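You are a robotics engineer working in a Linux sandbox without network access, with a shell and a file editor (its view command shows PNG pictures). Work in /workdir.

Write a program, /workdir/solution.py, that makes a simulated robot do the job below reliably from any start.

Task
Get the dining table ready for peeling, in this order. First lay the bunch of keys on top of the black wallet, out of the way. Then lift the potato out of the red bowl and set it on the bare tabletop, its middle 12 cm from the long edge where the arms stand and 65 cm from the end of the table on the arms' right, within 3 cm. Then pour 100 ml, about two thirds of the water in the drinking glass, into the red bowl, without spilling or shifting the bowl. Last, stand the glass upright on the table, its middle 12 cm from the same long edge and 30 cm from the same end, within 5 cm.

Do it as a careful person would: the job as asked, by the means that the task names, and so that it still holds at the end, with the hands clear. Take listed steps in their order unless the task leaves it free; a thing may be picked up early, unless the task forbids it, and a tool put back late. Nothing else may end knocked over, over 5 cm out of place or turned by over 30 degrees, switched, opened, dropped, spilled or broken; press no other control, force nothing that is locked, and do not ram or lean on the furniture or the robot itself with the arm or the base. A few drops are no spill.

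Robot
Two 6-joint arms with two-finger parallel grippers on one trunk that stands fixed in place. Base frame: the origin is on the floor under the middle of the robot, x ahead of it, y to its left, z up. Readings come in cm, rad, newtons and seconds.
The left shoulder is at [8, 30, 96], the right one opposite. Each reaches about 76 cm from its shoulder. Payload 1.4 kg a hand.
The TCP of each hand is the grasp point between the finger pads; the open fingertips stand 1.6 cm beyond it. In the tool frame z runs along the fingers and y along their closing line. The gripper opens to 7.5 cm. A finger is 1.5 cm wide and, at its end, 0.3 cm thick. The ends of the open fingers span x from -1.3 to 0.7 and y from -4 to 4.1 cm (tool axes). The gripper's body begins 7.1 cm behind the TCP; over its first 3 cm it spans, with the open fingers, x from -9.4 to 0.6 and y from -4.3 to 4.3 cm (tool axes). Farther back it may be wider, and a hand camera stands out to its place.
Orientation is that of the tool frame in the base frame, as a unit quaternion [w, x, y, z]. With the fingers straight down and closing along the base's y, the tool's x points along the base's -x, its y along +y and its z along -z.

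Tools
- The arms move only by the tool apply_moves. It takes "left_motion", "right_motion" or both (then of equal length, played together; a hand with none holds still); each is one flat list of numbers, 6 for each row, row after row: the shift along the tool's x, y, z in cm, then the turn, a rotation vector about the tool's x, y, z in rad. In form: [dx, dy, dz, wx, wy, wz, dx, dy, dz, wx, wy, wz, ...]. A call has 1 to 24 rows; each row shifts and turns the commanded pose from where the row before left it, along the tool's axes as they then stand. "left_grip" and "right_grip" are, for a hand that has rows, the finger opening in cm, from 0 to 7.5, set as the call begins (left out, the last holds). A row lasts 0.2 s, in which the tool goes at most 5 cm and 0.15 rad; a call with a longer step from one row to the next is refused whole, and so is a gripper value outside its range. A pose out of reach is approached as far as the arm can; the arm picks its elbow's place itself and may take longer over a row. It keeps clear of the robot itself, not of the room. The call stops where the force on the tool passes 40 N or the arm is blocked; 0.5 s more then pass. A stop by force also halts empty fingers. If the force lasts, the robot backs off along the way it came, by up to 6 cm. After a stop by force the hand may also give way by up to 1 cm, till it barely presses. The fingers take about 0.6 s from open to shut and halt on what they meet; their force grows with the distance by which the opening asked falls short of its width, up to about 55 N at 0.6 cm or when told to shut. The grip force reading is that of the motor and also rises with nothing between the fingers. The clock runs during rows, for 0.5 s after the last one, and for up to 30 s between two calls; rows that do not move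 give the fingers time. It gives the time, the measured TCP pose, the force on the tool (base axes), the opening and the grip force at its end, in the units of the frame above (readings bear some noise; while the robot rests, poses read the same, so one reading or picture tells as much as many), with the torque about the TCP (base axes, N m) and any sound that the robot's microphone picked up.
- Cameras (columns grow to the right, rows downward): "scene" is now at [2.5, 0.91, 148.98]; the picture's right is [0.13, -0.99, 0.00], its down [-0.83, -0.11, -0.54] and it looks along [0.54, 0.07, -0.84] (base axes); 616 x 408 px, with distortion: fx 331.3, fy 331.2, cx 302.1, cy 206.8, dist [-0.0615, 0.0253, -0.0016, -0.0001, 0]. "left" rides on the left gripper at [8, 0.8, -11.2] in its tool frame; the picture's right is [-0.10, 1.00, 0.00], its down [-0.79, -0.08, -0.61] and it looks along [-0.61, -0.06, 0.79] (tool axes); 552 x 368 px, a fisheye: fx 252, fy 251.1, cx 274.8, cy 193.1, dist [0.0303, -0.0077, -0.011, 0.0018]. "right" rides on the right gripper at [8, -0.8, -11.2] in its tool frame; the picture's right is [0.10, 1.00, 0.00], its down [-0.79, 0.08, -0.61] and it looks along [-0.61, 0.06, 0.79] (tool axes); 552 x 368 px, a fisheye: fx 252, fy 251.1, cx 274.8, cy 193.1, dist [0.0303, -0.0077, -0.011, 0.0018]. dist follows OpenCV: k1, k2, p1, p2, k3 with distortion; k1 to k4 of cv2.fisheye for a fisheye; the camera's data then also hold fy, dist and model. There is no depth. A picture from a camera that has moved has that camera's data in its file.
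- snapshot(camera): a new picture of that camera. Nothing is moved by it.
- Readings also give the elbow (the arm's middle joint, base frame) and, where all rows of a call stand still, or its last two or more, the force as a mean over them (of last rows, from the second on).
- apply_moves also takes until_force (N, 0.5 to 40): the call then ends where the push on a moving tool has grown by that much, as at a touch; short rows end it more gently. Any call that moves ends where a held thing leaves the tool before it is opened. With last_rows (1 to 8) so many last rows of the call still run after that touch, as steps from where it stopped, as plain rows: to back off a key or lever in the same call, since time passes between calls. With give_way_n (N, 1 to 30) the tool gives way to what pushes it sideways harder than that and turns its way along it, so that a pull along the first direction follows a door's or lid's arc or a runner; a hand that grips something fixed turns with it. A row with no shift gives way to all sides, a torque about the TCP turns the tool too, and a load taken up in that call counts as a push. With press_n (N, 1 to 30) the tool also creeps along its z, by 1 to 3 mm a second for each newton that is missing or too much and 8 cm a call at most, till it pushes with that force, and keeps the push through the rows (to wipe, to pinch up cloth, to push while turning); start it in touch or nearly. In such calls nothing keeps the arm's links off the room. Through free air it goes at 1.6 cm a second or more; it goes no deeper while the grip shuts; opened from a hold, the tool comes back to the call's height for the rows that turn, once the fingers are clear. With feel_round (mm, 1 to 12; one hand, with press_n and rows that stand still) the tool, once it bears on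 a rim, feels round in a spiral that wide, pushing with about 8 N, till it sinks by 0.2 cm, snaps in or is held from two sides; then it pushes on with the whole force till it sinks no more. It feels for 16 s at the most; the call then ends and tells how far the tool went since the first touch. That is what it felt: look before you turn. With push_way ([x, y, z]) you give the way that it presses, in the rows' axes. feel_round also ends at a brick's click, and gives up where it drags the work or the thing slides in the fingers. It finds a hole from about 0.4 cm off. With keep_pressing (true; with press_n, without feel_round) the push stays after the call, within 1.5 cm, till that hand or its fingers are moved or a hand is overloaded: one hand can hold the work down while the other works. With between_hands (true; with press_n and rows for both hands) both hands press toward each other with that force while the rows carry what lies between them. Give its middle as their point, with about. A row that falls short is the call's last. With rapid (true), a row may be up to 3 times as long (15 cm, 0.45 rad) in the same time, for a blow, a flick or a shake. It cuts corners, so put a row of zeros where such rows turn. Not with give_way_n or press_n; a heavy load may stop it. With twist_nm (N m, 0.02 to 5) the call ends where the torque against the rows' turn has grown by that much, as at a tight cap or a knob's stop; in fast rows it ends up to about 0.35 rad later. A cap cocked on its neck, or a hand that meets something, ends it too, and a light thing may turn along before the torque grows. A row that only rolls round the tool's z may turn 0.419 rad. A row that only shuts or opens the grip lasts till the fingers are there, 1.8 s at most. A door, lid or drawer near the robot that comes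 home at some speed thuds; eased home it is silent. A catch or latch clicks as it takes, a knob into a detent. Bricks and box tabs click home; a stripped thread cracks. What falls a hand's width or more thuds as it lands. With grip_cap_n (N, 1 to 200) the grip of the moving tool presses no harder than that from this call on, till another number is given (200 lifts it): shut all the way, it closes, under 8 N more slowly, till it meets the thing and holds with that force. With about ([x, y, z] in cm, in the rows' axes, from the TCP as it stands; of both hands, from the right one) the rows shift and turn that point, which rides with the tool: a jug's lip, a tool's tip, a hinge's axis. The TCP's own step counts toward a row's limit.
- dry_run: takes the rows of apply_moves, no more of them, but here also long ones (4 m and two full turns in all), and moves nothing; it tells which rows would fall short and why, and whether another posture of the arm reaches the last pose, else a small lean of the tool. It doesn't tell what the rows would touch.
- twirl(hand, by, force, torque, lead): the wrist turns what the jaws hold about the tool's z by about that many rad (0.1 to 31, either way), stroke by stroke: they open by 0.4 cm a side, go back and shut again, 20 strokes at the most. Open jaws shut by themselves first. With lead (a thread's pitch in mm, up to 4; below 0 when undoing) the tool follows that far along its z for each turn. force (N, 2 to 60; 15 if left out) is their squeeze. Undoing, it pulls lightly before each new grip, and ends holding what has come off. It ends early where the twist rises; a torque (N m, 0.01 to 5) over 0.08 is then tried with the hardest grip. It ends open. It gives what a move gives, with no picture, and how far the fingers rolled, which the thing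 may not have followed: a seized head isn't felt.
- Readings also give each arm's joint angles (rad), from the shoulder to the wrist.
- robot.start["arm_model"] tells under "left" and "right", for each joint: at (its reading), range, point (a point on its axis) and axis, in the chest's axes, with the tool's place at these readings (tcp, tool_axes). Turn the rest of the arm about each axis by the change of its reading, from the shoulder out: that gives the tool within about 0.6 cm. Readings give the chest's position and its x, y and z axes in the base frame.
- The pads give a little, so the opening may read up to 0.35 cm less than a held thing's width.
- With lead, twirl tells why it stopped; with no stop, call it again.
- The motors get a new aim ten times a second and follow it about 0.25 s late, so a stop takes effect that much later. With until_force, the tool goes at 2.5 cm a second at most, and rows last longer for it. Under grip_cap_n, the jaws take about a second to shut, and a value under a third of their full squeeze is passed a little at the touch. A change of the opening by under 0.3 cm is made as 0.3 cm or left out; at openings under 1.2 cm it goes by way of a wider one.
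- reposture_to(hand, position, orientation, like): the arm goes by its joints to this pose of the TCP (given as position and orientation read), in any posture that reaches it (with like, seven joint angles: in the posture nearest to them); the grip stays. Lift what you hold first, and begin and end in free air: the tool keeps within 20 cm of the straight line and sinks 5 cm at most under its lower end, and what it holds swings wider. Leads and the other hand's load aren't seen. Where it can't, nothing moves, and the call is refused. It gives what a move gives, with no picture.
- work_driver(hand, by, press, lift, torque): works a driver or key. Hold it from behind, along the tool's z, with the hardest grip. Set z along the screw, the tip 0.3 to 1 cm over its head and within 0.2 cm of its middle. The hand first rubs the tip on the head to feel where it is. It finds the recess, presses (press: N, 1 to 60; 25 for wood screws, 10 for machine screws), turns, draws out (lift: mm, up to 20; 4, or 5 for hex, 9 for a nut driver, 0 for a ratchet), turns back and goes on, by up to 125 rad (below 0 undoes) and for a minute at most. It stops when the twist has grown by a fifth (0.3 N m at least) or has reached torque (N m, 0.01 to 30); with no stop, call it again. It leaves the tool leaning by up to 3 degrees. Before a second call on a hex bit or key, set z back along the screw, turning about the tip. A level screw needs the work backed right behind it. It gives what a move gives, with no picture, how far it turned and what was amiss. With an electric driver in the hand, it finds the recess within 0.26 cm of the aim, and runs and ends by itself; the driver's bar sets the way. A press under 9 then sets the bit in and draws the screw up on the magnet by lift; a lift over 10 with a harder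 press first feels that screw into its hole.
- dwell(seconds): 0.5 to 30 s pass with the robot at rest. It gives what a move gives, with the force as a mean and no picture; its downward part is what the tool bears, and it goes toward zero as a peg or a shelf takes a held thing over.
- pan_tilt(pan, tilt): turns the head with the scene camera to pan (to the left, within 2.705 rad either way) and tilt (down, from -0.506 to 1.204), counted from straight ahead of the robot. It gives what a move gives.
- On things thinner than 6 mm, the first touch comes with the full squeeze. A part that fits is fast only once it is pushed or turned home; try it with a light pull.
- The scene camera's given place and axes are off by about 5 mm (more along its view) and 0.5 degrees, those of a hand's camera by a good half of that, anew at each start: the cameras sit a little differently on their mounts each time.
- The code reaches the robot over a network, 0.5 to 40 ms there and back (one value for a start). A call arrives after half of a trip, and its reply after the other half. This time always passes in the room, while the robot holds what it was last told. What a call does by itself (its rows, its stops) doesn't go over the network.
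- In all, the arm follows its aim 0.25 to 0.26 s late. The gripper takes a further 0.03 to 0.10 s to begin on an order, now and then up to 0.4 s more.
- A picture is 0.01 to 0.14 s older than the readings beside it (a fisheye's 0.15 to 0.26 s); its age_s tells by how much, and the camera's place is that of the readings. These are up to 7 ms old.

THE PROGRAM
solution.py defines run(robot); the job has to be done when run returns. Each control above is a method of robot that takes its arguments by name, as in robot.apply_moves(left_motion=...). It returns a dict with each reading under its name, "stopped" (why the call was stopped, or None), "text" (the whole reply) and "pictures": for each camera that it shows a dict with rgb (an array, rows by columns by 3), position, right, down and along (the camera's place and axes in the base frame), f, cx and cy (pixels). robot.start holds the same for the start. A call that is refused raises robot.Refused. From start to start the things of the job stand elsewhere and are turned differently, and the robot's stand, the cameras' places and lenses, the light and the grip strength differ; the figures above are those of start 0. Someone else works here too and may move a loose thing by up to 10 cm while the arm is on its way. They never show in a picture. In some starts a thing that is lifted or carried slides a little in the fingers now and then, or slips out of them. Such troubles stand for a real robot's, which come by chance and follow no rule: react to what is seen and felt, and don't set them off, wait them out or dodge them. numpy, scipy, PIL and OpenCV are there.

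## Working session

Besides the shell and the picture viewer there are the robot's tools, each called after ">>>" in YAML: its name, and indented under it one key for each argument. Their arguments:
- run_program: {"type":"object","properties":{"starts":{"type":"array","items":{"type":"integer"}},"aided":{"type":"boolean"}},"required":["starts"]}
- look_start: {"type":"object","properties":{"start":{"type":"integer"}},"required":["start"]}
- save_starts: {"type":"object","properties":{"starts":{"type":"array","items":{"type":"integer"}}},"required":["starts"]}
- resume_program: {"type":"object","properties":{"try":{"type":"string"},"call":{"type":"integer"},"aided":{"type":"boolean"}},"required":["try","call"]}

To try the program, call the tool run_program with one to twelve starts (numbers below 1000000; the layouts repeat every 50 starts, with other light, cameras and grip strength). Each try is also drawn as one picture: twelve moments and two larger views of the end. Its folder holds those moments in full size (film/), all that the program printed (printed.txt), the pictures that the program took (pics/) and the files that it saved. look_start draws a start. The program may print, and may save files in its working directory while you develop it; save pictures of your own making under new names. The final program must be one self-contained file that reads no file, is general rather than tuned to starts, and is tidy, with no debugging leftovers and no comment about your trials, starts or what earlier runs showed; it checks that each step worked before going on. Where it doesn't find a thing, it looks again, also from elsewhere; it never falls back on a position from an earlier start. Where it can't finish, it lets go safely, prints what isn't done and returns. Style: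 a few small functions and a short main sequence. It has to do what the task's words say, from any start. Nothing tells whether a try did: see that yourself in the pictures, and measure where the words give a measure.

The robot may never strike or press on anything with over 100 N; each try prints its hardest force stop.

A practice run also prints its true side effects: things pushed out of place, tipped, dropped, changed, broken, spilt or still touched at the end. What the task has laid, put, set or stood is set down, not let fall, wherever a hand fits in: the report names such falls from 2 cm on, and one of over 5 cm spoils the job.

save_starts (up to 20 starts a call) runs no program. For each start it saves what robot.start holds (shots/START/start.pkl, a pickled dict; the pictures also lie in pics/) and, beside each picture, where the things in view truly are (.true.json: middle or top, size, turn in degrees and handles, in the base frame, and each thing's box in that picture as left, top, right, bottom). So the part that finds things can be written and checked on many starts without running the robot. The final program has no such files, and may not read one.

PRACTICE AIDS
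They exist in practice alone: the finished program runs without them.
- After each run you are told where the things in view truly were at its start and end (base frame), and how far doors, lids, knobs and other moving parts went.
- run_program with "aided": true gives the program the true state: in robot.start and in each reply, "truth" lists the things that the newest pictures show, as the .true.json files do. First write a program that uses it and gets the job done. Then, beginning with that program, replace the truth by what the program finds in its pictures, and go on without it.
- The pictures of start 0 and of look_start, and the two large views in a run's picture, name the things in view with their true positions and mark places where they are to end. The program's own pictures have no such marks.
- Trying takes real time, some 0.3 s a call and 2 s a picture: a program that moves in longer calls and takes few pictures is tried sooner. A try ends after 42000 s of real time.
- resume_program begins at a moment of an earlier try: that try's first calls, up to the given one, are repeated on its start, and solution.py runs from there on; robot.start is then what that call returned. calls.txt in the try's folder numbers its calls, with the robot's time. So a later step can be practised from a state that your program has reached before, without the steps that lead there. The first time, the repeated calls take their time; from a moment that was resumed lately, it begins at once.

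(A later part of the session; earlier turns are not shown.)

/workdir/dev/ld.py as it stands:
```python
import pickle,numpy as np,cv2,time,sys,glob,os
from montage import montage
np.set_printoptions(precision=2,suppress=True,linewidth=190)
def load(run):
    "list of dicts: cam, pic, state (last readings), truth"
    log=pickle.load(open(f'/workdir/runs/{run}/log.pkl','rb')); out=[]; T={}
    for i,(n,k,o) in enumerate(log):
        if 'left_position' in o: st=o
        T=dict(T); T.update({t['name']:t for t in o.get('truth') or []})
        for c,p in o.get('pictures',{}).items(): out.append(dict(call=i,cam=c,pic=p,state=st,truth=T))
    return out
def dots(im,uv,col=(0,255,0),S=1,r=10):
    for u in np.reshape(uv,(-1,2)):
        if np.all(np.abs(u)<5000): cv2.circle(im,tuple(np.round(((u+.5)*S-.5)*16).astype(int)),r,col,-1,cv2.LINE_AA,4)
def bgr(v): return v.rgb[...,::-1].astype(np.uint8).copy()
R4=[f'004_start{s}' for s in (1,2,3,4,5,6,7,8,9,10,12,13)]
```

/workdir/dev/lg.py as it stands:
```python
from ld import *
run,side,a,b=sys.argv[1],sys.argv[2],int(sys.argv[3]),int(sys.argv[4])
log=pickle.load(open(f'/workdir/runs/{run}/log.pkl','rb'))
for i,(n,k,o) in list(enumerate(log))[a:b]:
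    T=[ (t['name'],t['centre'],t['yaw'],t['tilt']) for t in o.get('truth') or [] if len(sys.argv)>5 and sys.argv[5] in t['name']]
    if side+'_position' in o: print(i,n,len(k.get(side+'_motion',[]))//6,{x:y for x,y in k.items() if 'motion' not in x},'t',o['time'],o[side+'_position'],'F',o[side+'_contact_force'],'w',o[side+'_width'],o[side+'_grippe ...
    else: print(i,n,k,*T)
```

>>> run_program:
  starts: [68,107,69,100,101,102,103,104,105,106,108,109]
  aided: true

```text
start 68: the program ran to its end; ended at 215 s after 136 calls; force stops 0; side effects: none; picture: runs/039_start68/film.png
truly, at the start (base frame, cm): bunch of keys middle [63.4, 15.2, 79.3], turned -170.0 degrees; wallet middle [67.5, 31.2, 79.9], turned 35.0 degrees; potato middle [66.0, -23.0, 81.7], turned 180.0 degrees; dining table top [92.0, 0.0, 79.0], turned -180.0 degrees; glass middle [63.3, -55.1, 84.5], turned 155.0 degrees; bowl middle [66.0, -23.0, 82.0], turned -180.0 degrees
truly, at the end (base frame, cm): bunch of keys middle [68.0, 31.4, 81.1], turned -158.0 degrees; wallet middle [67.5, 31.3, 79.9], turned 35.0 degrees; potato middle [63.6, -5.0, 81.2], turned -156.0 degrees; dining table top [92.0, 0.0, 79.0], turned -180.0 degrees; glass middle [63.3, -40.1, 84.5], turned 168.0 degrees; bowl middle [66.0, -23.0, 82.0], turned -180.0 degrees
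16 table [-0.02  0.3  -0.12] 0.38
29   hand keys q 0.87 [0.14 0.03 0.5  2.04] at [63.54 15.23]
35 took keys left tcp-truth [0.43 0.3  1.37] then [ 0.41 -0.08  0.12] w 4.28 pitch 42 delta 196
40   hand wallet q 0.44 [ 0.33 -0.17  0.1  -2.38] at [67.83 31.03]
48 set down at [68.5  31.3  82.59]
64   hand bowl q 0.81 [-0.09 -0.03  0.13 -5.63] at [ 65.91 -23.03]
68 took potato right tcp-truth [ 0.16 -0.04  0.63] then [-0.11 -0.04 -0.06] w 5.58 pitch 43 delta 180
79 set down at [63.11 -4.65 81.77]
89   hand glass q 0.56 [ 0.42 -0.14 -0.09 35.65] at [ 63.72 -55.24]
89   level 7.37 q 0.69 ml 152.0
92   hand glass q 0.60 [ 0.17 -0.17 -0.02 27.  ] at [ 63.47 -55.27]
97 took glass right tcp-truth [ 0.18 -0.23 -0.17] then [ 0.07  0.15 -0.03] w 6.3 pitch 26 delta 179
102   held slide [-0.12 -0.    0.08] q 0.45 tilt 1.3 1 err [0.36 0.26 0.24]
106   held slide [-0.16 -0.03  0.09] q 0.41 tilt 1.9 2 err [0.14 0.51 0.04]
106   hand bowl q 0.80 [0.46 0.53 0.26 8.18] at [ 66.46 -22.47]
106 path [0.12 1.1 ] elbow 1.18 foot [ 4.74 -0.    2.35]
116   held slide [-0.19 -0.04  0.06] q 0.40 tilt 0.5 2 err [-0.04  0.19 -0.04]
126 set down at [ 63.01 -39.71  84.29]
131   hand glass q 0.59 [ 0.05  0.18 -0.23 15.31] at [ 63.35 -39.92]
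131   level 3.57 q 0.61 ml 58.8
The table is ready.
calls 136 cpu 19

start 107: the program ran to its end; ended at 249 s after 156 calls; force stops 0; side effects: spilled 9 ml or g; something was spilt; picture: runs/039_start107/film.png
truly, at the start (base frame, cm): bunch of keys middle [51.8, 5.6, 79.3], turned -17.0 degrees; wallet middle [53.4, 24.4, 79.9], turned 139.0 degrees; potato middle [61.0, -18.0, 81.7], turned 180.0 degrees; dining table top [87.0, 5.0, 79.0], turned -180.0 degrees; glass middle [60.4, -51.1, 84.5], turned 86.0 degrees; bowl middle [61.0, -18.0, 82.0], turned -180.0 degrees; charging plug middle [79.8, 25.4, 79.4], turned -108.0 degrees
truly, at the end (base frame, cm): bunch of keys middle [51.8, 24.0, 81.1], turned 13.0 degrees; wallet middle [53.4, 24.4, 79.9], turned 139.0 degrees; potato middle [58.2, -0.2, 81.2], turned -147.0 degrees; dining table top [87.0, 5.0, 79.0], turned -180.0 degrees; glass middle [58.8, -35.1, 84.5], turned 111.0 degrees; bowl middle [61.0, -18.0, 82.0], turned 180.0 degrees
16 table [0.19 0.31 0.13] 0.37
29   hand keys q 0.59 [ 0.66 -0.1   0.52  0.84] at [52.46  5.5 ]
35 took keys left tcp-truth [-0.64  0.55  1.4 ] then [ 0.24 -0.13 -0.03] w 4.3 pitch 41 delta 19
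40   hand wallet q 0.42 [ 0.78  0.12 -0.11 -3.28] at [54.18 24.52]
   [call 41 stopped: stopped in row 5 (left hand): the held thing left the tool; the commanded pose is now the measured one ]
Trouble: the hand does not hold the keys
59   hand bowl q 0.81 [0.08 0.23 0.09 0.74] at [ 61.08 -17.77]
64 took potato right tcp-truth [0.37 0.42 0.51] then [-0.06  0.04 -0.23] w 5.57 pitch 43 delta 183
74 set down at [58.39  0.4  81.47]
84   hand glass q 0.56 [  0.08  -0.24  -0.05 -72.03] at [ 60.48 -51.34]
84   level 7.32 q 0.72 ml 150.7
87   hand glass q 0.59 [ -0.04  -0.16  -0.01 -87.24] at [ 60.36 -51.26]
92 took glass right tcp-truth [ 0.21 -0.14 -0.13] then [-0.09 -0.11 -0.06] w 5.83 pitch 26 delta 107
97   held slide [0.03 0.14 0.13] q 0.48 tilt 1.2 2 err [0.16 0.04 0.04]
   [call 99 stopped: stopped in row 6 (right hand): the held thing left the tool; the commanded pose is now the measured one ]
Trouble: the hand does not hold the glass
110   hand glass q 0.57 [ 0.29  0.13 -0.11 84.42] at [ 62.09 -46.37]
110   level 6.97 q 0.69 ml 141.5
113   hand glass q 0.55 [ 0.08  0.15 -0.06 82.67] at [ 61.88 -46.35]
118 took glass right tcp-truth [ 0.19  0.06 -0.12] then [-0.    0.01 -0.09] w 5.9 pitch 26 delta 118
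123   held slide [-0.1  -0.03 -0.02] q 0.42 tilt 1.0 2 err [0.1  0.24 0.1 ]
127   held slide [-0.24  0.03 -0.06] q 0.38 tilt 0.8 2 err [-0.22  0.25  0.09]
127   hand bowl q 0.73 [ 1.22  0.92  0.03 12.95] at [ 62.22 -17.08]
127 path [0.23 1.1 ] elbow 1.22 foot [4.77 0.   2.27]
137   held slide [-0.2  -0.01 -0.03] q 0.40 tilt 0.7 1 err [-0.21  0.1   0.09]
146 set down at [ 58.31 -34.7   84.29]
151   hand glass q 0.54 [ 0.06  0.03 -0.24 68.7 ] at [ 58.86 -35.07]
151   level 2.97 q 0.38 ml 45.3
The table is ready.
calls 156 cpu 22

start 69: the program ran to its end; ended at 207 s after 131 calls; force stops 0; side effects: none; picture: runs/039_start69/film.png
truly, at the start (base frame, cm): bunch of keys middle [53.2, 16.7, 79.3], turned -134.0 degrees; wallet middle [53.0, 40.7, 79.9], turned 92.0 degrees; potato middle [61.0, -13.0, 81.7], turned 180.0 degrees; dining table top [87.0, 10.0, 79.0], turned -180.0 degrees; glass middle [54.1, -34.0, 84.5], turned -100.0 degrees; bowl middle [61.0, -13.0, 82.0], turned -180.0 degrees; charging plug middle [79.8, 30.4, 79.4], turned -108.0 degrees
truly, at the end (base frame, cm): bunch of keys middle [54.4, 41.0, 81.1], turned -91.0 degrees; wallet middle [53.0, 40.7, 79.9], turned 93.0 degrees; potato middle [58.5, 4.7, 81.2], turned -143.0 degrees; dining table top [87.0, 10.0, 79.0], turned -180.0 degrees; glass middle [58.9, -30.5, 84.5], turned -102.0 degrees; bowl middle [61.0, -13.0, 82.0], turned 180.0 degrees
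16 table [-0.11 -0.2  -0.13] 0.40
29   hand keys q 0.86 [ 0.1  -0.21  0.5   0.36] at [53.3  16.49]
35 took keys left tcp-truth [0.59 0.79 1.33] then [ 0.2  -0.07 -0.04] w 4.42 pitch 41 delta 248
40   hand wallet q 0.48 [ 0.44  0.38 -0.06  2.45] at [53.44 41.08]
47 set down at [53.51 42.24 82.39]
62   hand bowl q 0.81 [-0.06  0.13 -0.03 -1.35] at [ 60.94 -12.87]
66 took potato right tcp-truth [-0.05  0.23  0.58] then [ 0.07 -0.01 -0.14] w 5.58 pitch 44 delta 183
77 set down at [57.97  4.82 81.63]
87   hand glass q 0.57 [ -0.1   -0.14  -0.27 -74.09] at [ 54.   -34.14]
87   level 7.36 q 0.68 ml 151.6
90   hand glass q 0.54 [ -0.21   0.11  -0.26 -88.12] at [ 53.89 -33.89]
95 took glass right tcp-truth [-0.25  0.11 -0.24] then [ 0.01 -0.02  0.02] w 6.28 pitch 27 delta 264
100   held slide [ 0.26 -0.08 -0.24] q 0.39 tilt 0.4 1 err [ 0.06  0.09 -0.16]
104   held slide [ 0.29 -0.1  -0.32] q 0.35 tilt 0.5 2 err [-0.01  0.21 -0.12]
104   hand bowl q 0.79 [ 0.62  0.45  0.09 10.7 ] at [ 61.62 -12.55]
104 path [0.3 1.1] elbow 1.43 foot [ 4.7 -0.   2.4]
114   held slide [ 0.3  -0.08 -0.23] q 0.36 tilt 0.6 1 err [-0.03 -0.06 -0.11]
123 set down at [ 57.87 -30.22  84.28]
126   hand glass q 0.56 [  0.01  -0.2   -0.24 -76.17] at [ 58.91 -30.7 ]
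126   level 3.13 q 0.43 ml 48.8
The table is ready.
calls 131 cpu 19

start 100: the program ran to its end; ended at 220 s after 136 calls; force stops 0; side effects: none; picture: runs/039_start100/film.png
truly, at the start (base frame, cm): bunch of keys middle [55.2, 14.4, 79.3], turned 88.0 degrees; wallet middle [69.0, 33.9, 79.9], turned -4.0 degrees; potato middle [66.0, -13.0, 81.7], turned 180.0 degrees; dining table top [92.0, 10.0, 79.0], turned -180.0 degrees; glass middle [68.0, -39.2, 84.5], turned -62.0 degrees; bowl middle [66.0, -13.0, 82.0], turned -180.0 degrees
truly, at the end (base frame, cm): bunch of keys middle [69.8, 34.1, 81.1], turned 115.0 degrees; wallet middle [69.0, 34.0, 79.9], turned -4.0 degrees; potato middle [63.2, 6.0, 81.2], turned -145.0 degrees; dining table top [92.0, 10.0, 79.0], turned -180.0 degrees; glass middle [63.6, -29.1, 84.5], turned -55.0 degrees; bowl middle [66.0, -13.0, 82.0], turned -180.0 degrees
16 table [0.28 1.17 0.3 ] 0.39
19   head potato q 0.85 [ 1.08  0.92  0.01 -1.53] at [ 67.08 -12.08]
29   hand keys q 0.79 [ 0.02 -0.31  0.54  4.58] at [55.22 14.09]
35 took keys left tcp-truth [-0.47 -1.09  1.45] then [ 0.31 -0.34 -0.06] w 4.37 pitch 42 delta 106
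40   hand wallet q 0.45 [ 0.42 -0.   -0.16 -1.  ] at [69.42 33.9 ]
48 set down at [69.66 32.79 82.48]
54   head potato q 0.84 [ 1.04  0.93  0.   -2.78] at [ 67.04 -12.07]
64   hand bowl q 0.84 [ 0.3  -0.16 -0.19  7.3 ] at [ 66.3  -13.16]
69 took potato right tcp-truth [ 0.46 -0.08  0.46] then [-0.24 -0.09 -0.3 ] w 5.59 pitch 43 delta 183
80 set down at [63.02  6.01 81.34]
86   head potato q 0.78 [ 0.04  1.55  0.02 -3.42] at [63.24  7.55]
86   head keys q 0.62 [0.09 1.2  2.29 3.32] at [69.89 35.3 ]
90   hand glass q 0.64 [ 0.19 -0.16 -0.35 60.47] at [ 68.19 -39.36]
90   level 7.33 q 0.74 ml 150.9
93   hand glass q 0.62 [ 0.24 -0.2  -0.32 66.35] at [ 68.24 -39.4 ]
98 took glass right tcp-truth [ 0.3  -0.27 -0.29] then [ 0.04  0.09 -0.03] w 6.22 pitch 27 delta 306
103   held slide [ 0.   -0.01 -0.37] q 0.48 tilt 0.8 1 err [0.32 0.23 0.03]
107   held slide [ 0.02  0.07 -0.37] q 0.44 tilt 0.8 2 err [ 0.27  0.3  -0.14]
107   hand bowl q 0.85 [ 0.49  0.26  0.08 11.72] at [ 66.49 -12.74]
107 path [0.28 1.1 ] elbow 1.05 foot [ 4.66 -0.    2.24]
117   held slide [ 0.01 -0.04 -0.34] q 0.44 tilt 0.4 2 err [ 0.24 -0.05 -0.21]
126 set down at [ 63.38 -28.81  84.17]
131   hand glass q 0.59 [-0.05  0.11 -0.3  56.74] at [ 63.55 -28.99]
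131   level 3.37 q 0.54 ml 54.2
136   head potato q 0.78 [ 0.04  1.55  0.02 -3.61] at [63.24  7.55]
136   head keys q 0.62 [0.07 1.21 2.29 2.5 ] at [69.87 35.31]
The table is ready.
calls 136 cpu 22

start 101: the program ran to its end; ended at 216 s after 132 calls; force stops 0; side effects: none; picture: runs/039_start101/film.png
truly, at the start (base frame, cm): bunch of keys middle [65.5, 7.4, 79.3], turned 179.0 degrees; wallet middle [51.3, 37.5, 79.9], turned 40.0 degrees; potato middle [61.0, -13.0, 81.7], turned 180.0 degrees; dining table top [87.0, 10.0, 79.0], turned -180.0 degrees; glass middle [53.1, -31.7, 84.5], turned 25.0 degrees; bowl middle [61.0, -13.0, 82.0], turned -180.0 degrees; charging plug middle [79.8, 30.4, 79.4], turned -108.0 degrees
truly, at the end (base frame, cm): bunch of keys middle [52.1, 38.1, 81.1], turned -148.0 degrees; wallet middle [51.3, 37.5, 79.9], turned 40.0 degrees; potato middle [58.5, 4.7, 81.2], turned -142.0 degrees; dining table top [87.0, 10.0, 79.0], turned -180.0 degrees; glass middle [58.9, -30.3, 84.5], turned 26.0 degrees; bowl middle [61.0, -13.0, 82.0], turned 180.0 degrees
16 table [ 0.02 -0.13  0.49] 0.39
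19   head glass q 0.60 [ -0.7    0.06   0.04 -31.21] at [ 52.4  -31.64]
29   hand keys q 0.84 [-0.15 -0.17  0.51  1.11] at [65.35  7.23]
35 took keys left tcp-truth [0.23 0.13 1.24] then [ 0.29 -0.12  0.05] w 4.29 pitch 42 delta 200
41   hand wallet q 0.45 [ 0.51  0.15 -0.15 -0.04] at [51.81 37.65]
48 set down at [52.3  38.15 82.39]
53   head glass q 0.60 [ -0.7    0.06   0.04 -31.16] at [ 52.4  -31.64]
63   hand bowl q 0.83 [-0.01  0.18 -0.01  3.53] at [ 60.99 -12.82]
67 took potato right tcp-truth [0.11 0.15 0.47] then [ 0.05 -0.02 -0.11] w 5.59 pitch 44 delta 184
77 set down at [58.17  4.96 81.56]
87   hand glass q 0.58 [ -0.02  -0.18   0.05 -19.81] at [ 53.08 -31.88]
87   level 7.28 q 0.72 ml 149.4
90   hand glass q 0.57 [ -0.17  -0.11   0.01 -25.85] at [ 52.93 -31.81]
95 took glass right tcp-truth [-0.12 -0.24 -0.08] then [ 0.05  0.12 -0.12] w 5.92 pitch 26 delta 27
99   held slide [-0.31 -0.09  0.  ] q 0.40 tilt 1.2 2 err [-0.27  0.15  0.16]
103   held slide [ 0.32 -0.04 -0.16] q 0.36 tilt 0.5 1 err [ 0.28  0.33 -0.09]
103   hand bowl q 0.82 [0.66 0.53 0.19 7.3 ] at [ 61.66 -12.47]
103 path [0.3 1.1] elbow 1.25 foot [4.77 0.   2.31]
113   held slide [ 0.4  -0.04 -0.22] q 0.40 tilt 0.4 1 err [ 0.38  0.04 -0.04]
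122 set down at [ 58.11 -30.14  84.3 ]
127   hand glass q 0.60 [ -0.03   0.02  -0.1  -23.83] at [ 58.87 -30.28]
127   level 3.06 q 0.43 ml 47.3
The table is ready.
calls 132 cpu 21

start 102: the program ran to its end; ended at 213 s after 134 calls; force stops 0; side effects: none; picture: runs/039_start102/film.png
truly, at the start (base frame, cm): bunch of keys middle [67.7, 23.8, 79.3], turned 73.0 degrees; wallet middle [54.6, 31.0, 79.9], turned 49.0 degrees; potato middle [61.0, -13.0, 81.7], turned 180.0 degrees; dining table top [87.0, 10.0, 79.0], turned -180.0 degrees; glass middle [63.7, -35.4, 84.5], turned 107.0 degrees; bowl middle [61.0, -13.0, 82.0], turned -180.0 degrees; charging plug middle [79.8, 30.4, 79.4], turned -108.0 degrees
truly, at the end (base frame, cm): bunch of keys middle [55.4, 31.1, 81.1], turned 69.0 degrees; wallet middle [54.6, 31.1, 79.9], turned 49.0 degrees; potato middle [59.5, 5.6, 81.2], turned -143.0 degrees; dining table top [87.0, 10.0, 79.0], turned -180.0 degrees; glass middle [60.0, -29.1, 84.5], turned 113.0 degrees; bowl middle [61.0, -13.0, 82.0], turned 180.0 degrees
16 table [ 1.03  0.89 -0.18] 0.39
19   head bowl q 0.92 [ 1.34  0.31 -0.01  3.47] at [ 62.34 -12.69]
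19   head potato q 0.89 [ 1.86  0.57  0.01 -4.04] at [ 62.86 -12.43]
29   hand keys q 0.83 [-0.09 -0.    0.53  0.54] at [67.61 23.8 ]
35 took keys left tcp-truth [-0.78 -1.34  1.19] then [ 0.07  0.12 -0.03] w 4.32 pitch 41 delta 63
40   hand wallet q 0.53 [ 0.52  0.07 -0.27  1.36] at [55.12 31.07]
47 set down at [54.32 29.97 82.26]
52   head bowl q 0.92 [ 1.35  0.3  -0.02  5.13] at [ 62.35 -12.7 ]
52   head potato q 0.90 [ 1.88  0.58  0.01 -2.96] at [ 62.88 -12.42]
62   hand bowl q 0.85 [ 0.1   0.21 -0.05  5.17] at [ 61.1  -12.79]
67 took potato right tcp-truth [0.26 0.14 0.58] then [ 0.1  -0.02 -0.24] w 5.57 pitch 43 delta 183
78 set down at [59.15  5.96 81.55]
84   head bowl q 0.92 [ 1.13  0.43  0.02 -1.82] at [ 62.13 -12.57]
84   head potato q 0.84 [ 0.83  0.99  0.01 -1.71] at [60.33  6.59]
88   hand glass q 0.69 [ 0.25  0.09  0.03 75.56] at [ 63.95 -35.31]
88   level 7.30 q 0.73 ml 150.1
91   hand glass q 0.65 [ 0.04 -0.16  0.04 67.89] at [ 63.74 -35.56]
96 took glass right tcp-truth [ 0.13 -0.07 -0.  ] then [-0.05 -0.05 -0.23] w 5.79 pitch 26 delta 113
101   held slide [ 0.1  -0.    0.05] q 0.51 tilt 0.4 1 err [ 0.19 -0.04  0.23]
105   held slide [ 0.11 -0.04 -0.02] q 0.45 tilt 0.6 1 err [0.19 0.31 0.06]
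105   hand bowl q 0.83 [0.5  0.28 0.25 9.01] at [ 61.5  -12.72]
105 path [0.3 1.1] elbow 1.32 foot [ 4.73 -0.    2.32]
115   held slide [ 0.11  0.02 -0.07] q 0.46 tilt 0.7 1 err [ 0.23 -0.06  0.01]
124 set down at [ 59.07 -29.12  84.27]
129   hand glass q 0.63 [-0.09 -0.1   0.03 62.  ] at [ 59.91 -29.2 ]
129   level 3.24 q 0.54 ml 51.3
134   head potato q 0.84 [ 0.83  0.97  0.01 -2.74] at [60.33  6.57]
The table is ready.
calls 134 cpu 21

start 103: the program ran to its end; ended at 218 s after 135 calls; force stops 0; side effects: none; picture: runs/039_start103/film.png
truly, at the start (base frame, cm): bunch of keys middle [67.5, 13.4, 79.3], turned -12.0 degrees; wallet middle [64.9, 35.5, 79.9], turned -107.0 degrees; potato middle [61.0, -18.0, 81.7], turned 180.0 degrees; dining table top [87.0, 5.0, 79.0], turned -180.0 degrees; glass middle [62.7, -44.4, 84.5], turned -46.0 degrees; bowl middle [61.0, -18.0, 82.0], turned -180.0 degrees; charging plug middle [79.8, 25.4, 79.4], turned -108.0 degrees
truly, at the end (base frame, cm): bunch of keys middle [65.6, 35.9, 81.1], turned 32.0 degrees; wallet middle [64.9, 35.5, 79.9], turned -107.0 degrees; potato middle [58.6, 0.7, 81.2], turned -146.0 degrees; dining table top [87.0, 5.0, 79.0], turned -180.0 degrees; glass middle [58.6, -33.9, 84.5], turned -34.0 degrees; bowl middle [61.0, -18.0, 82.0], turned 180.0 degrees
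truly, parts that move: remote power button slides from 0 (shut) to 2 (open) mm: -0 at the start, -0 to -0 on the way, -0 at the end
16 table [ 0.4   0.92 -0.4 ] 0.39
19   head potato q 0.89 [ 1.3   0.72  0.01 -1.33] at [ 62.3  -17.28]
29   hand keys q 0.81 [ 0.15 -0.16  0.52  0.22] at [67.65 13.24]
36 took keys left tcp-truth [-1.05  0.55  1.39] then [ 0.14 -0.04  0.  ] w 4.29 pitch 41 delta 19
41   hand wallet q 0.50 [ 0.    0.02 -0.05  3.89] at [64.9  35.52]
48 set down at [63.64 35.43 82.49]
54   head potato q 0.89 [ 1.27  0.73  0.   -2.75] at [ 62.27 -17.27]
64   hand bowl q 0.87 [ 0.25  0.1  -0.19  2.46] at [ 61.25 -17.9 ]
70 took potato right tcp-truth [0.48 0.03 0.46] then [ 0.01  0.07 -0.12] w 5.57 pitch 44 delta 183
81 set down at [58.61  1.04 81.54]
87   head potato q 0.83 [ 0.14  1.22  0.02 -5.41] at [58.74  1.92]
91   hand glass q 0.69 [ 0.41 -0.01 -0.17 42.39] at [ 63.11 -44.41]
91   level 7.26 q 0.76 ml 149.1
94   hand glass q 0.69 [ 0.28 -0.23 -0.19 52.83] at [ 62.98 -44.63]
99 took glass right tcp-truth [ 0.34 -0.28 -0.22] then [ 0.03  0.11 -0.09] w 6.05 pitch 27 delta 328
104   held slide [-0.12  0.02 -0.17] q 0.50 tilt 0.6 1 err [ 0.3  -0.26  0.16]
108   held slide [-0.16  0.06 -0.16] q 0.43 tilt 1.2 0 err [0.26 0.01 0.13]
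108   hand bowl q 0.85 [ 0.59  0.1   0.23 -8.43] at [ 61.59 -17.9 ]
108 path [0.21 1.1 ] elbow 1.57 foot [ 4.66 -0.    2.29]
118   held slide [-0.18  0.06 -0.14] q 0.45 tilt 0.3 1 err [ 0.2  -0.24  0.01]
127 set down at [ 58.48 -34.07  84.19]
130   hand glass q 0.63 [ 0.19 -0.19 -0.16 28.04] at [ 58.79 -34.09]
130   level 3.43 q 0.60 ml 55.8
135   head potato q 0.84 [ 0.18  1.23  0.01 -6.33] at [58.78  1.93]
The table is ready.
calls 135 cpu 20

start 104: the program ran to its end; ended at 207 s after 131 calls; force stops 0; side effects: none; picture: runs/039_start104/film.png
truly, at the start (base frame, cm): bunch of keys middle [49.0, 6.7, 79.3], turned 179.0 degrees; wallet middle [56.0, 26.7, 79.9], turned 17.0 degrees; potato middle [61.0, -18.0, 81.7], turned 180.0 degrees; dining table top [87.0, 5.0, 79.0], turned -180.0 degrees; glass middle [53.8, -43.0, 84.5], turned -154.0 degrees; bowl middle [61.0, -18.0, 82.0], turned -180.0 degrees; charging plug middle [79.8, 25.4, 79.4], turned -108.0 degrees
truly, at the end (base frame, cm): bunch of keys middle [57.0, 27.0, 81.1], turned -161.0 degrees; wallet middle [56.0, 26.8, 79.9], turned 17.0 degrees; potato middle [58.8, 0.2, 81.2], turned -148.0 degrees; dining table top [87.0, 5.0, 79.0], turned -180.0 degrees; glass middle [59.4, -35.1, 84.5], turned -144.0 degrees; bowl middle [61.0, -18.0, 82.0], turned 180.0 degrees
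16 table [0.59 0.1  0.05] 0.39
19   head potato q 0.90 [ 1.47 -0.01  0.01 -0.45] at [ 62.47 -18.01]
29   hand keys q 0.81 [ 0.04 -0.16  0.49  0.73] at [49.04  6.54]
35 took keys left tcp-truth [0.37 0.05 1.19] then [ 0.4  -0.17  0.03] w 4.3 pitch 41 delta 200
40   hand wallet q 0.45 [ 0.56  0.08 -0.24  0.54] at [56.56 26.78]
47 set down at [57.25 27.04 82.32]
53   head potato q 0.89 [ 1.49 -0.02  0.01 -1.76] at [ 62.49 -18.02]
63   hand bowl q 0.83 [0.07 0.17 0.06 4.62] at [ 61.07 -17.83]
68 took potato right tcp-truth [0.7  0.4  0.76] then [-0.38 -0.06 -0.47] w 5.56 pitch 42 delta 182
78 set down at [58.81  0.2  81.49]
88   hand glass q 0.63 [ -0.09   0.07   0.07 -24.21] at [ 53.71 -42.93]
88   level 7.29 q 0.73 ml 149.7
91   hand glass q 0.62 [ -0.3   -0.08   0.01 -32.56] at [ 53.5  -43.08]
96 took glass right tcp-truth [-0.27 -0.03 -0.22] then [ 0.04  0.06 -0.13] w 6.26 pitch 27 delta 222
101   held slide [-0.11  0.04  0.05] q 0.44 tilt 0.1 1 err [-0.29  0.12  0.14]
105   held slide [-0.06  0.01  0.03] q 0.41 tilt 0.8 1 err [-0.29  0.14  0.11]
105   hand bowl q 0.74 [1.12 0.75 0.04 2.78] at [ 62.12 -17.25]
105 path [0.22 1.1 ] elbow 1.40 foot [ 4.6  -0.    2.31]
115   held slide [-0.1   0.01  0.03] q 0.41 tilt 0.5 1 err [-0.34 -0.04  0.09]
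123 set down at [ 58.63 -34.88  84.15]
126   hand glass q 0.65 [ -0.15   0.13  -0.04 -40.66] at [ 59.25 -34.97]
126   level 3.33 q 0.58 ml 53.4
The table is ready.
calls 131 cpu 20

start 105: the program ran to its end; ended at 227 s after 139 calls; force stops 0; side effects: none; picture: runs/039_start105/film.png
truly, at the start (base frame, cm): bunch of keys middle [66.0, 9.8, 79.3], turned -77.0 degrees; wallet middle [53.2, 14.8, 79.9], turned -107.0 degrees; potato middle [61.0, -18.0, 81.7], turned 180.0 degrees; dining table top [87.0, 5.0, 79.0], turned -180.0 degrees; glass middle [57.0, -40.4, 84.5], turned 1.0 degrees; bowl middle [61.0, -18.0, 82.0], turned -180.0 degrees; charging plug middle [79.8, 25.4, 79.4], turned -108.0 degrees
truly, at the end (base frame, cm): bunch of keys middle [54.0, 14.2, 81.1], turned -132.0 degrees; wallet middle [53.3, 14.8, 79.9], turned -107.0 degrees; potato middle [58.3, -0.2, 81.2], turned -150.0 degrees; dining table top [87.0, 5.0, 79.0], turned -180.0 degrees; glass middle [59.1, -35.2, 84.5], turned 9.0 degrees; bowl middle [61.0, -18.0, 82.0], turned 180.0 degrees
16 table [-0.2  -0.42  0.24] 0.37
29   hand keys q 0.87 [-0.06 -0.13  0.5   1.57] at [65.94  9.67]
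39 took keys left tcp-truth [-0.8   0.36  1.25] then [0.21 0.   0.09] w 4.32 pitch 42 delta 253
45   hand wallet q 0.45 [ 0.61 -0.12 -0.25 -0.31] at [53.81 14.68]
52 set down at [53.74 15.49 82.43]
68   hand bowl q 0.81 [-0.03  0.07 -0.   -2.63] at [ 60.97 -17.93]
74 took potato right tcp-truth [0.28 0.19 0.64] then [-0.26 -0.02 -0.32] w 5.58 pitch 43 delta 181
84 set down at [57.84 -0.41 81.52]
94   hand glass q 0.63 [ 0.07 -0.06 -0.19 -2.84] at [ 57.07 -40.46]
94   level 7.30 q 0.74 ml 150.0
97   hand glass q 0.59 [-0.12  0.05 -0.19 15.06] at [ 56.88 -40.35]
102 took glass right tcp-truth [-0.12 -0.05 -0.1 ] then [ 0.   -0.16 -0.02] w 6.08 pitch 26 delta 13
107   held slide [-0.53 -0.12  0.15] q 0.40 tilt 0.3 1 err [-0.56 -0.01  0.25]
111   held slide [-0.12  0.1  -0.18] q 0.32 tilt 0.5 0 err [-0.62 -0.07  0.14]
111   hand bowl q 0.81 [ 0.42  0.21  0.16 -4.25] at [ 61.42 -17.79]
111 path [0.22 1.1 ] elbow 1.50 foot [ 4.93 -0.12  1.84]
120   held slide [-0.03  0.04 -0.09] q 0.38 tilt 0.2 1 err [-0.57 -0.24  0.09]
129 set down at [ 58.39 -35.34  84.23]
134   hand glass q 0.60 [-0.21 -0.21 -0.2  -8.84] at [ 58.89 -35.41]
134   level 3.41 q 0.70 ml 55.2
The table is ready.
calls 139 cpu 20

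start 106: the program ran to its end; ended at 267 s after 152 calls; force stops 0; side effects: none; picture: runs/039_start106/film.png
truly, at the start (base frame, cm): bunch of keys middle [66.3, 0.8, 79.3], turned 48.0 degrees; wallet middle [55.9, 29.2, 79.9], turned -180.0 degrees; potato middle [61.0, -23.0, 81.7], turned 180.0 degrees; dining table top [87.0, 0.0, 79.0], turned -180.0 degrees; glass middle [55.9, -53.3, 84.5], turned -144.0 degrees; bowl middle [61.0, -23.0, 82.0], turned -180.0 degrees; charging plug middle [79.8, 20.4, 79.4], turned -108.0 degrees
truly, at the end (base frame, cm): bunch of keys middle [56.2, 29.7, 81.1], turned 68.0 degrees; wallet middle [55.9, 29.2, 79.9], turned -180.0 degrees; potato middle [58.9, -3.9, 81.2], turned -157.0 degrees; dining table top [87.0, 0.0, 79.0], turned -180.0 degrees; glass middle [58.4, -38.8, 84.5], turned -125.0 degrees; bowl middle [61.0, -23.0, 82.0], turned -180.0 degrees
16 table [0.37 1.01 0.07] 0.35
19   head potato q 0.86 [1.2  0.71 0.   2.05] at [ 62.2  -22.29]
29   hand keys q 0.79 [ 0.22 -0.46  0.55  3.33] at [66.52  0.34]
   [call 34 stopped: stopped in row 1 (left hand): the held thing left the tool; the commanded pose is now the measured one ]
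35 took keys left tcp-truth [-0.73 -1.08  1.44] then [ 0.64 -0.35  0.7 ] w 0.0 pitch 41 delta 66
Trouble: the hand does not hold the keys
44   head potato q 0.85 [ 1.14  0.8   0.   -0.07] at [ 62.14 -22.2 ]
49   hand keys q 0.54 [-0.27 -0.5   0.53  1.68] at [65.83 -0.3 ]
56 took keys left tcp-truth [-1.41 -0.4   1.45] then [ 0.2  -0.24 -0.05] w 4.34 pitch 41 delta 66
62   hand wallet q 0.45 [-0.45 -0.07 -0.23 -1.3 ] at [55.45 29.13]
69 set down at [54.89 28.35 82.5 ]
74   head potato q 0.86 [1.2  0.77 0.01 2.78] at [ 62.2  -22.23]
84   hand bowl q 0.82 [-0.03 -0.26  0.23 -0.03] at [ 60.97 -23.26]
88 took potato right tcp-truth [ 0.05 -0.28  0.6 ] then [ 0.16 -0.02 -0.04] w 5.57 pitch 44 delta 177
98 set down at [58.59 -3.9  81.76]
104   head potato q 0.79 [ 0.3   1.43  0.01 -3.36] at [59.2  -2.47]
108   hand glass q 0.62 [  0.36  -0.27  -0.08 -36.45] at [ 56.26 -53.57]
108   level 7.36 q 0.73 ml 151.6
111   hand glass q 0.61 [  0.09  -0.41  -0.02 -36.21] at [ 55.99 -53.71]
116 took glass right tcp-truth [ 0.06 -0.72 -0.13] then [0.12 0.12 0.08] w 5.91 pitch 27 delta 242
121   held slide [-0.23 -0.01  0.17] q 0.48 tilt 0.3 2 err [ 0.05 -0.12  0.24]
125   held slide [-0.16 -0.01  0.24] q 0.39 tilt 1.9 0 err [-0.    0.06 -0.01]
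125   hand bowl q 0.82 [ 0.55  0.16  0.19 12.83] at [ 61.55 -22.84]
125 path [0.13 1.1 ] elbow 1.57 foot [4.95 0.   2.28]
135   held slide [-0.22 -0.05  0.17] q 0.39 tilt 0.6 2 err [ 0.02 -0.19 -0.09]
144 set down at [ 58.53 -39.05  84.45]
147   hand glass q 0.61 [  0.08  -0.04  -0.19 -50.59] at [ 58.48 -38.84]
147   level 3.64 q 0.72 ml 60.4
152   head potato q 0.78 [ 0.29  1.41  0.01 -2.43] at [59.19 -2.49]
The table is ready.
calls 152 cpu 31

start 108: the program ran to its end; ended at 226 s after 145 calls; force stops 0; side effects: none; picture: runs/039_start108/film.png
truly, at the start (base frame, cm): bunch of keys middle [55.9, -3.7, 79.3], turned 180.0 degrees; wallet middle [57.2, 33.2, 79.9], turned 122.0 degrees; potato middle [66.0, -23.0, 81.7], turned 180.0 degrees; dining table top [92.0, 0.0, 79.0], turned -180.0 degrees; glass middle [58.6, -40.4, 84.5], turned 177.0 degrees; bowl middle [66.0, -23.0, 82.0], turned -180.0 degrees
truly, at the end (base frame, cm): bunch of keys middle [58.0, 33.6, 81.1], turned -155.0 degrees; wallet middle [57.2, 33.3, 79.9], turned 122.0 degrees; potato middle [63.6, -4.8, 81.2], turned -157.0 degrees; dining table top [92.0, 0.0, 79.0], turned -180.0 degrees; glass middle [64.5, -39.9, 84.5], turned -180.0 degrees; bowl middle [66.0, -23.0, 82.0], turned 180.0 degrees
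16 table [ 0.18  0.16 -0.12] 0.36
19   head glass q 0.59 [ 0.29 -0.07 -0.04  5.64] at [ 58.89 -40.47]
29   hand keys q 0.84 [0.1  0.14 0.49 0.96] at [56.   -3.56]
35 took keys left tcp-truth [0.88 0.15 1.31] then [ 0.09 -0.02  0.01] w 4.29 pitch 41 delta 198
40   hand wallet q 0.44 [ 0.1   0.4  -0.01  0.68] at [57.3 33.6]
47 set down at [58.12 33.92 82.42]
52   head glass q 0.58 [ 0.41 -0.17 -0.05  2.55] at [ 59.01 -40.57]
62   hand bowl q 0.80 [-0.06 -0.12  0.05 -4.74] at [ 65.94 -23.12]
66 took potato right tcp-truth [ 0.24 -0.09  0.57] then [ 0.    0.   -0.21] w 5.58 pitch 43 delta 179
76 set down at [63.45 -4.72 81.56]
86   hand glass q 0.57 [-0.14 -0.19 -0.14 -4.44] at [ 58.46 -40.59]
86   level 7.37 q 0.64 ml 151.8
89   hand glass q 0.55 [-0.26 -0.09 -0.16  1.71] at [ 58.34 -40.49]
94 took glass right tcp-truth [-0.17 -0.17 -0.05] then [ 0.05  0.04 -0.03] w 6.27 pitch 27 delta 188
99   held slide [-0.53 -0.07  0.07] q 0.33 tilt 0.6 2 err [-0.59  0.27  0.22]
103   held slide [ 0.01  0.02 -0.04] q 0.33 tilt 0.2 2 err [-0.62  0.12  0.1 ]
103   hand bowl q 0.57 [ 2.41  1.16 -0.25 -3.21] at [ 68.41 -21.84]
109   held slide [-0.01 -0.08  0.07] q 0.33 tilt 0.3 1 err [-0.69  0.14  0.03]
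109   hand bowl q 0.65 [ 2.59  1.36 -0.25 -1.73] at [ 68.59 -21.64]
115   held slide [-0.03 -0.11  0.04] q 0.34 tilt 0.1 1 err [-0.69 -0.23  0.06]
115   hand bowl q 0.74 [ 1.34  0.39 -0.07 -5.6 ] at [ 67.34 -22.61]
115 path [0.12 1.1 ] elbow 1.08 foot [ 5.09 -0.07  1.79]
125   held slide [-0.01 -0.1  -0.1 ] q 0.36 tilt 0.7 2 err [-0.63 -0.16  0.04]
135 set down at [ 63.86 -39.89  84.35]
140   hand glass q 0.61 [ -0.12   0.04  -0.27 -10.44] at [ 64.38 -39.86]
140   level 3.62 q 0.58 ml 60.0
The table is ready.
calls 145 cpu 19

start 109: the program ran to its end; ended at 260 s after 153 calls; force stops 0; side effects: none; picture: runs/039_start109/film.png
truly, at the start (base frame, cm): bunch of keys middle [62.6, 18.4, 79.3], turned 169.0 degrees; wallet middle [56.4, 31.8, 79.9], turned 29.0 degrees; potato middle [61.0, -13.0, 81.7], turned 180.0 degrees; dining table top [87.0, 10.0, 79.0], turned -180.0 degrees; glass middle [72.3, -38.8, 84.5], turned -28.0 degrees; bowl middle [61.0, -13.0, 82.0], turned -180.0 degrees; charging plug middle [79.8, 30.4, 79.4], turned -108.0 degrees
truly, at the end (base frame, cm): bunch of keys middle [57.4, 32.1, 81.1], turned 115.0 degrees; wallet middle [56.4, 31.8, 79.9], turned 29.0 degrees; potato middle [59.3, 4.5, 81.2], turned -149.0 degrees; dining table top [87.0, 10.0, 79.0], turned -180.0 degrees; glass middle [59.4, -30.6, 84.5], turned -22.0 degrees; bowl middle [60.9, -13.0, 82.0], turned 179.0 degrees
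16 table [ 0.64 -0.42 -0.27] 0.41
19   head bowl q 0.91 [ 1.1  -0.79  0.01  2.13] at [ 62.1  -13.79]
19   head potato q 0.89 [ 1.59 -0.6   0.01  2.08] at [ 62.59 -13.6 ]
29   hand keys q 0.86 [-0.04  0.23  0.5   1.42] at [62.56 18.63]
35 took keys left tcp-truth [0.51 0.12 1.29] then [ 0.92 -0.16  0.53] w 0.0 pitch 41 delta 184
Trouble: the hand does not hold the keys
44   head bowl q 0.91 [ 1.09 -0.79  0.01  1.74] at [ 62.09 -13.79]
44   head potato q 0.89 [ 1.6  -0.6   0.01  2.22] at [ 62.6 -13.6]
49   hand keys q 0.83 [-0.02 -0.17  0.52  3.06] at [62.08 19.03]
55 took keys left tcp-truth [-0.41 -1.03  1.21] then [0.34 0.07 0.01] w 4.36 pitch 41 delta 108
60   hand wallet q 0.48 [ 0.42  0.07 -0.31  2.88] at [56.82 31.87]
67 set down at [56.78 31.08 82.33]
72   head bowl q 0.91 [ 1.09 -0.79  0.01  2.81] at [ 62.09 -13.79]
72   head potato q 0.89 [ 1.61 -0.6   0.01  1.74] at [ 62.61 -13.6 ]
82   hand bowl q 0.81 [-0.35  0.32 -0.02 -6.48] at [ 60.65 -12.68]
87 took potato right tcp-truth [0.03 0.42 0.63] then [-0.3 -0.2 -0.5] w 5.58 pitch 43 delta 178
98 set down at [58.72  4.61 81.33]
109   hand glass q 0.71 [ 0.13  0.27 -0.02 27.63] at [ 72.43 -38.53]
109   level 7.31 q 0.81 ml 150.4
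112   hand glass q 0.70 [-0.05  0.4  -0.02 22.1 ] at [ 72.25 -38.4 ]
117 took glass right tcp-truth [-0.46  0.57 -0.28] then [0.07 0.06 0.03] w 5.81 pitch 27 delta 339
123   held slide [ 0.22 -0.06 -0.13] q 0.45 tilt 0.6 1 err [0.35 0.55 0.13]
127   held slide [ 0.14 -0.12 -0.17] q 0.40 tilt 0.8 2 err [ 0.11  0.29 -0.12]
127   hand bowl q 0.85 [0.86 0.65 0.13 7.3 ] at [ 61.76 -12.35]
127 path [0.31 1.1 ] elbow 1.42 foot [ 4.5  -0.    2.73]
137   held slide [ 0.17 -0.07 -0.2 ] q 0.44 tilt 0.6 1 err [ 0.29  0.06 -0.14]
145 set down at [ 58.26 -30.43  84.25]
148   hand glass q 0.69 [-0.14  0.05 -0.11 27.59] at [ 59.26 -30.55]
148   level 3.20 q 0.53 ml 50.4
The table is ready.
calls 153 cpu 29
```

```bash
cd /workdir/dev; python lg.py 039_start107 left 33 48 keys; python lg.py 039_start107 right 88 112 glass; cat ../runs/039_start107/calls.txt | sed -n 95,103p; ls ../runs/039_start107 ../runs/039_start107/film
```

```text
33 apply_moves 4 {} t 54.0 [50.52, 6.09, 81.29] F [-5.0, 2.6, 8.0] w 7.5 0.0  ('bunch of keys', [51.8, 5.6, 79.3], -17.0, 0)
34 apply_moves 5 {'grip_cap_n': 8, 'left_grip': 0.0} t 57.7 [50.78, 5.92, 81.32] F [-2.0, 1.0, 4.9] w 4.34 6.7  ('bunch of keys', [52.4, 5.3, 79.3], -10.0, 6)
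35 apply_moves 5 {'grip_cap_n': 25, 'left_grip': 0.0} t 59.2 [50.81, 5.94, 81.33] F [-1.5, 0.3, 4.8] w 4.3 21.9  ('bunch of keys', [52.4, 5.3, 79.3], -10.0, 6)
36 apply_moves 5 {} t 60.8 [50.27, 6.25, 83.82] F [1.0, -0.7, -4.9] w 4.3 21.7  ('bunch of keys', [51.8, 5.7, 81.6], -10.0, 7)
37 apply_moves 2 {} t 61.8 [51.08, 5.95, 85.5] F [2.4, -1.6, -2.8] w 4.3 22.4  ('bunch of keys', [52.6, 5.3, 83.2], -10.0, 3)
38 apply_moves 13 {} t 64.9 [48.0, 24.9, 85.24] F [3.5, -1.2, -1.9] w 4.3 21.9  ('bunch of keys', [49.7, 24.7, 83.2], 20.0, 4)
39 dwell 0 {'seconds': 0.5} t 65.9 [47.99, 24.9, 85.23] F [4.7, -1.6, -2.0] w 4.3 22.2  ('bunch of keys', [49.7, 24.7, 83.2], 20.0, 4)
40 snapshot {'camera': 'left'} ('bunch of keys', [49.7, 24.7, 83.2], 20.0, 4)
41 apply_moves 5 {} t 68.1 [52.35, 24.53, 85.58] F [1.3, 0.4, -0.1] w 1.84 0.1 stopped in row 5 (left hand): the held thing left the tool; the commanded pose is now the measured one ('bunch of keys', [51.8, 24.0, 81.1], 13.0, 0)
42 apply_moves 5 {'left_grip': 4.34} t 69.8 [52.35, 24.54, 85.58] F [0.6, -0.2, 0.2] w 4.31 0.1  ('bunch of keys', [51.8, 24.0, 81.1], 13.0, 0)
43 apply_moves 7 {} t 71.8 [49.37, 25.01, 91.1] F [3.8, -2.0, -2.0] w 4.31 0.0  ('bunch of keys', [51.8, 24.0, 81.1], 13.0, 0)
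44 apply_moves 2 {'left_grip': 7.5} t 72.9 [49.14, 25.01, 90.96] F [3.1, -0.3, -0.7] w 7.5 0.0  ('bunch of keys', [51.8, 24.0, 81.1], 13.0, 0)
45 apply_moves 3 {} t 74.0 [49.07, 25.05, 97.7] F [-1.9, 0.2, -3.1] w 7.5 0.1  ('bunch of keys', [51.8, 24.0, 81.1], 13.0, 0)
46 apply_moves 24 {} t 79.4 [20.63, 67.32, 105.39] F [-0.4, -1.0, -0.5] w 7.5 0.0  ('bunch of keys', [51.8, 24.0, 81.1], 13.0, 0)
47 pan_tilt 0 {'pan': 0.0, 'tilt': 0.85} t 80.4 [20.63, 67.32, 105.39] F [0.1, -1.6, -0.8] w 7.5 0.0  ('bunch of keys', [51.8, 24.0, 81.1], 13.0, 0)
88 apply_moves 2 {'right_grip': 7.5} t 145.6 [56.18, -48.62, 81.47] F [-6.3, 2.2, 2.9] w 7.46 0.1  ('glass', [60.4, -51.1, 84.5], 86.0, 0)
89 apply_moves 6 {} t 147.3 [61.64, -50.67, 81.58] F [-4.8, 2.1, 0.3] w 7.46 0.1  ('glass', [60.4, -51.1, 84.5], 86.0, 0)
90 dwell 0 {'seconds': 1.5} t 149.3 [61.65, -50.68, 81.6] F [-4.3, 1.3, 1.4] w 7.46 0.1  ('glass', [60.4, -51.1, 84.5], 86.0, 0)
91 apply_moves 5 {'grip_cap_n': 8, 'right_grip': 0.0} t 151.8 [61.54, -50.74, 81.51] F [-2.6, 1.1, 1.9] w 5.88 10.3  ('glass', [60.3, -51.1, 84.6], 88.0, 1)
92 apply_moves 5 {'grip_cap_n': 35, 'right_grip': 0.0} t 153.3 [61.55, -50.7, 81.52] F [-0.3, 0.4, 0.9] w 5.83 31.0  ('glass', [60.3, -51.1, 84.6], 88.0, 1)
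93 apply_moves 3 {} t 154.5 [60.57, -50.36, 81.82] F [1.6, -0.5, -4.7] w 5.83 30.9  ('glass', [59.5, -50.8, 84.7], 88.0, 4)
94 apply_moves 3 {} t 155.6 [60.83, -50.49, 83.06] F [1.5, -0.9, -6.3] w 5.82 31.1  ('glass', [59.7, -50.9, 85.9], 87.0, 3)
95 apply_moves 2 {} t 156.5 [61.17, -50.5, 83.67] F [0.2, -0.9, -5.0] w 5.82 30.5  ('glass', [59.9, -50.9, 86.5], 88.0, 2)
96 dwell 0 {'seconds': 0.5} t 157.6 [61.18, -50.5, 83.69] F [0.0, 0.1, -5.7] w 5.82 30.5  ('glass', [60.0, -50.9, 86.6], 88.0, 2)
97 snapshot {'camera': 'right'} ('glass', [60.0, -50.9, 86.6], 88.0, 2)
98 apply_moves 6 {} t 159.6 [60.93, -50.44, 89.26] F [-1.4, 1.5, -6.7] w 5.82 30.6  ('glass', [59.7, -50.8, 92.1], 88.0, 2)
99 apply_moves 11 {} t 162.5 [61.28, -41.15, 92.41] F [1.3, -0.8, -2.0] w 0.8 0.0 stopped in row 6 (right hand): the held thing left the tool; the commanded pose is now the measured one ('glass', [61.8, -46.5, 84.5], 102.0, 0)
100 apply_moves 5 {'right_grip': 3.3} t 164.2 [61.27, -41.22, 92.41] F [0.6, -0.2, 0.1] w 3.3 0.1  ('glass', [61.8, -46.5, 84.5], 102.0, 0)
101 apply_moves 10 {} t 166.8 [52.46, -39.96, 94.55] F [4.0, 0.0, 0.3] w 3.3 0.0  ('glass', [61.8, -46.5, 84.5], 102.0, 0)
102 apply_moves 2 {'right_grip': 7.5} t 167.9 [52.42, -40.04, 94.53] F [2.1, -0.2, -1.3] w 7.5 0.1  ('glass', [61.8, -46.5, 84.5], 102.0, 0)
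103 apply_moves 20 {} t 172.4 [20.53, -67.15, 106.13] F [-1.5, 4.9, -4.7] w 7.5 0.0  ('glass', [61.8, -46.5, 84.5], 102.0, 0)
104 pan_tilt 0 {'pan': 0.0, 'tilt': 0.85} t 173.4 [20.52, -67.15, 106.13] F [0.1, 2.2, -1.7] w 7.5 0.1  ('glass', [61.8, -46.5, 84.5], 102.0, 0)
105 dwell 0 {'seconds': 0.5} t 174.4 [20.52, -67.16, 106.14] F [-0.9, 3.5, -2.5] w 7.5 0.0  ('glass', [61.8, -46.5, 84.5], 102.0, 0)
106 snapshot {'camera': 'scene'} ('glass', [61.8, -46.5, 84.5], 102.0, 0)
107 apply_moves 19 {} t 179.9 [50.44, -42.35, 94.73] F [-1.7, 1.0, -0.8] w 7.5 0.0  ('glass', [61.8, -46.5, 84.5], 102.0, 0)
108 apply_moves 2 {} t 180.9 [50.7, -42.37, 93.27] F [-0.4, -0.3, 1.6] w 7.5 0.1  ('glass', [61.8, -46.5, 84.5], 102.0, 0)
109 dwell 0 {'seconds': 0.5} t 181.9 [50.69, -42.36, 93.26] F [-0.9, -1.0, 0.4] w 7.5 0.1  ('glass', [61.8, -46.5, 84.5], 102.0, 0)
110 snapshot {'camera': 'right'} ('glass', [61.8, -46.5, 84.5], 102.0, 0)
111 apply_moves 5 {} t 183.8 [54.56, -43.41, 84.74] F [-0.1, -0.9, 2.5] w 7.5 0.0  ('glass', [61.8, -46.5, 84.5], 102.0, 0)
95 156.5 s apply_moves
96 157.6 s dwell
97 157.6 s snapshot
98 159.6 s apply_moves
99 162.5 s apply_moves
100 164.2 s apply_moves
101 166.8 s apply_moves
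102 167.9 s apply_moves
103 172.4 s apply_moves
../runs/039_start107:
calls.txt
film
film.png
log.pkl
pics
printed.txt
solution.py
views.pkl

../runs/039_start107/film:
00_0s.png
01_15s.png
02_26s.png
03_52s.png
04_72s.png
05_95s.png
06_112s.png
07_134s.png
08_158s.png
09_184s.png
10_231s.png
11_249s.png
```

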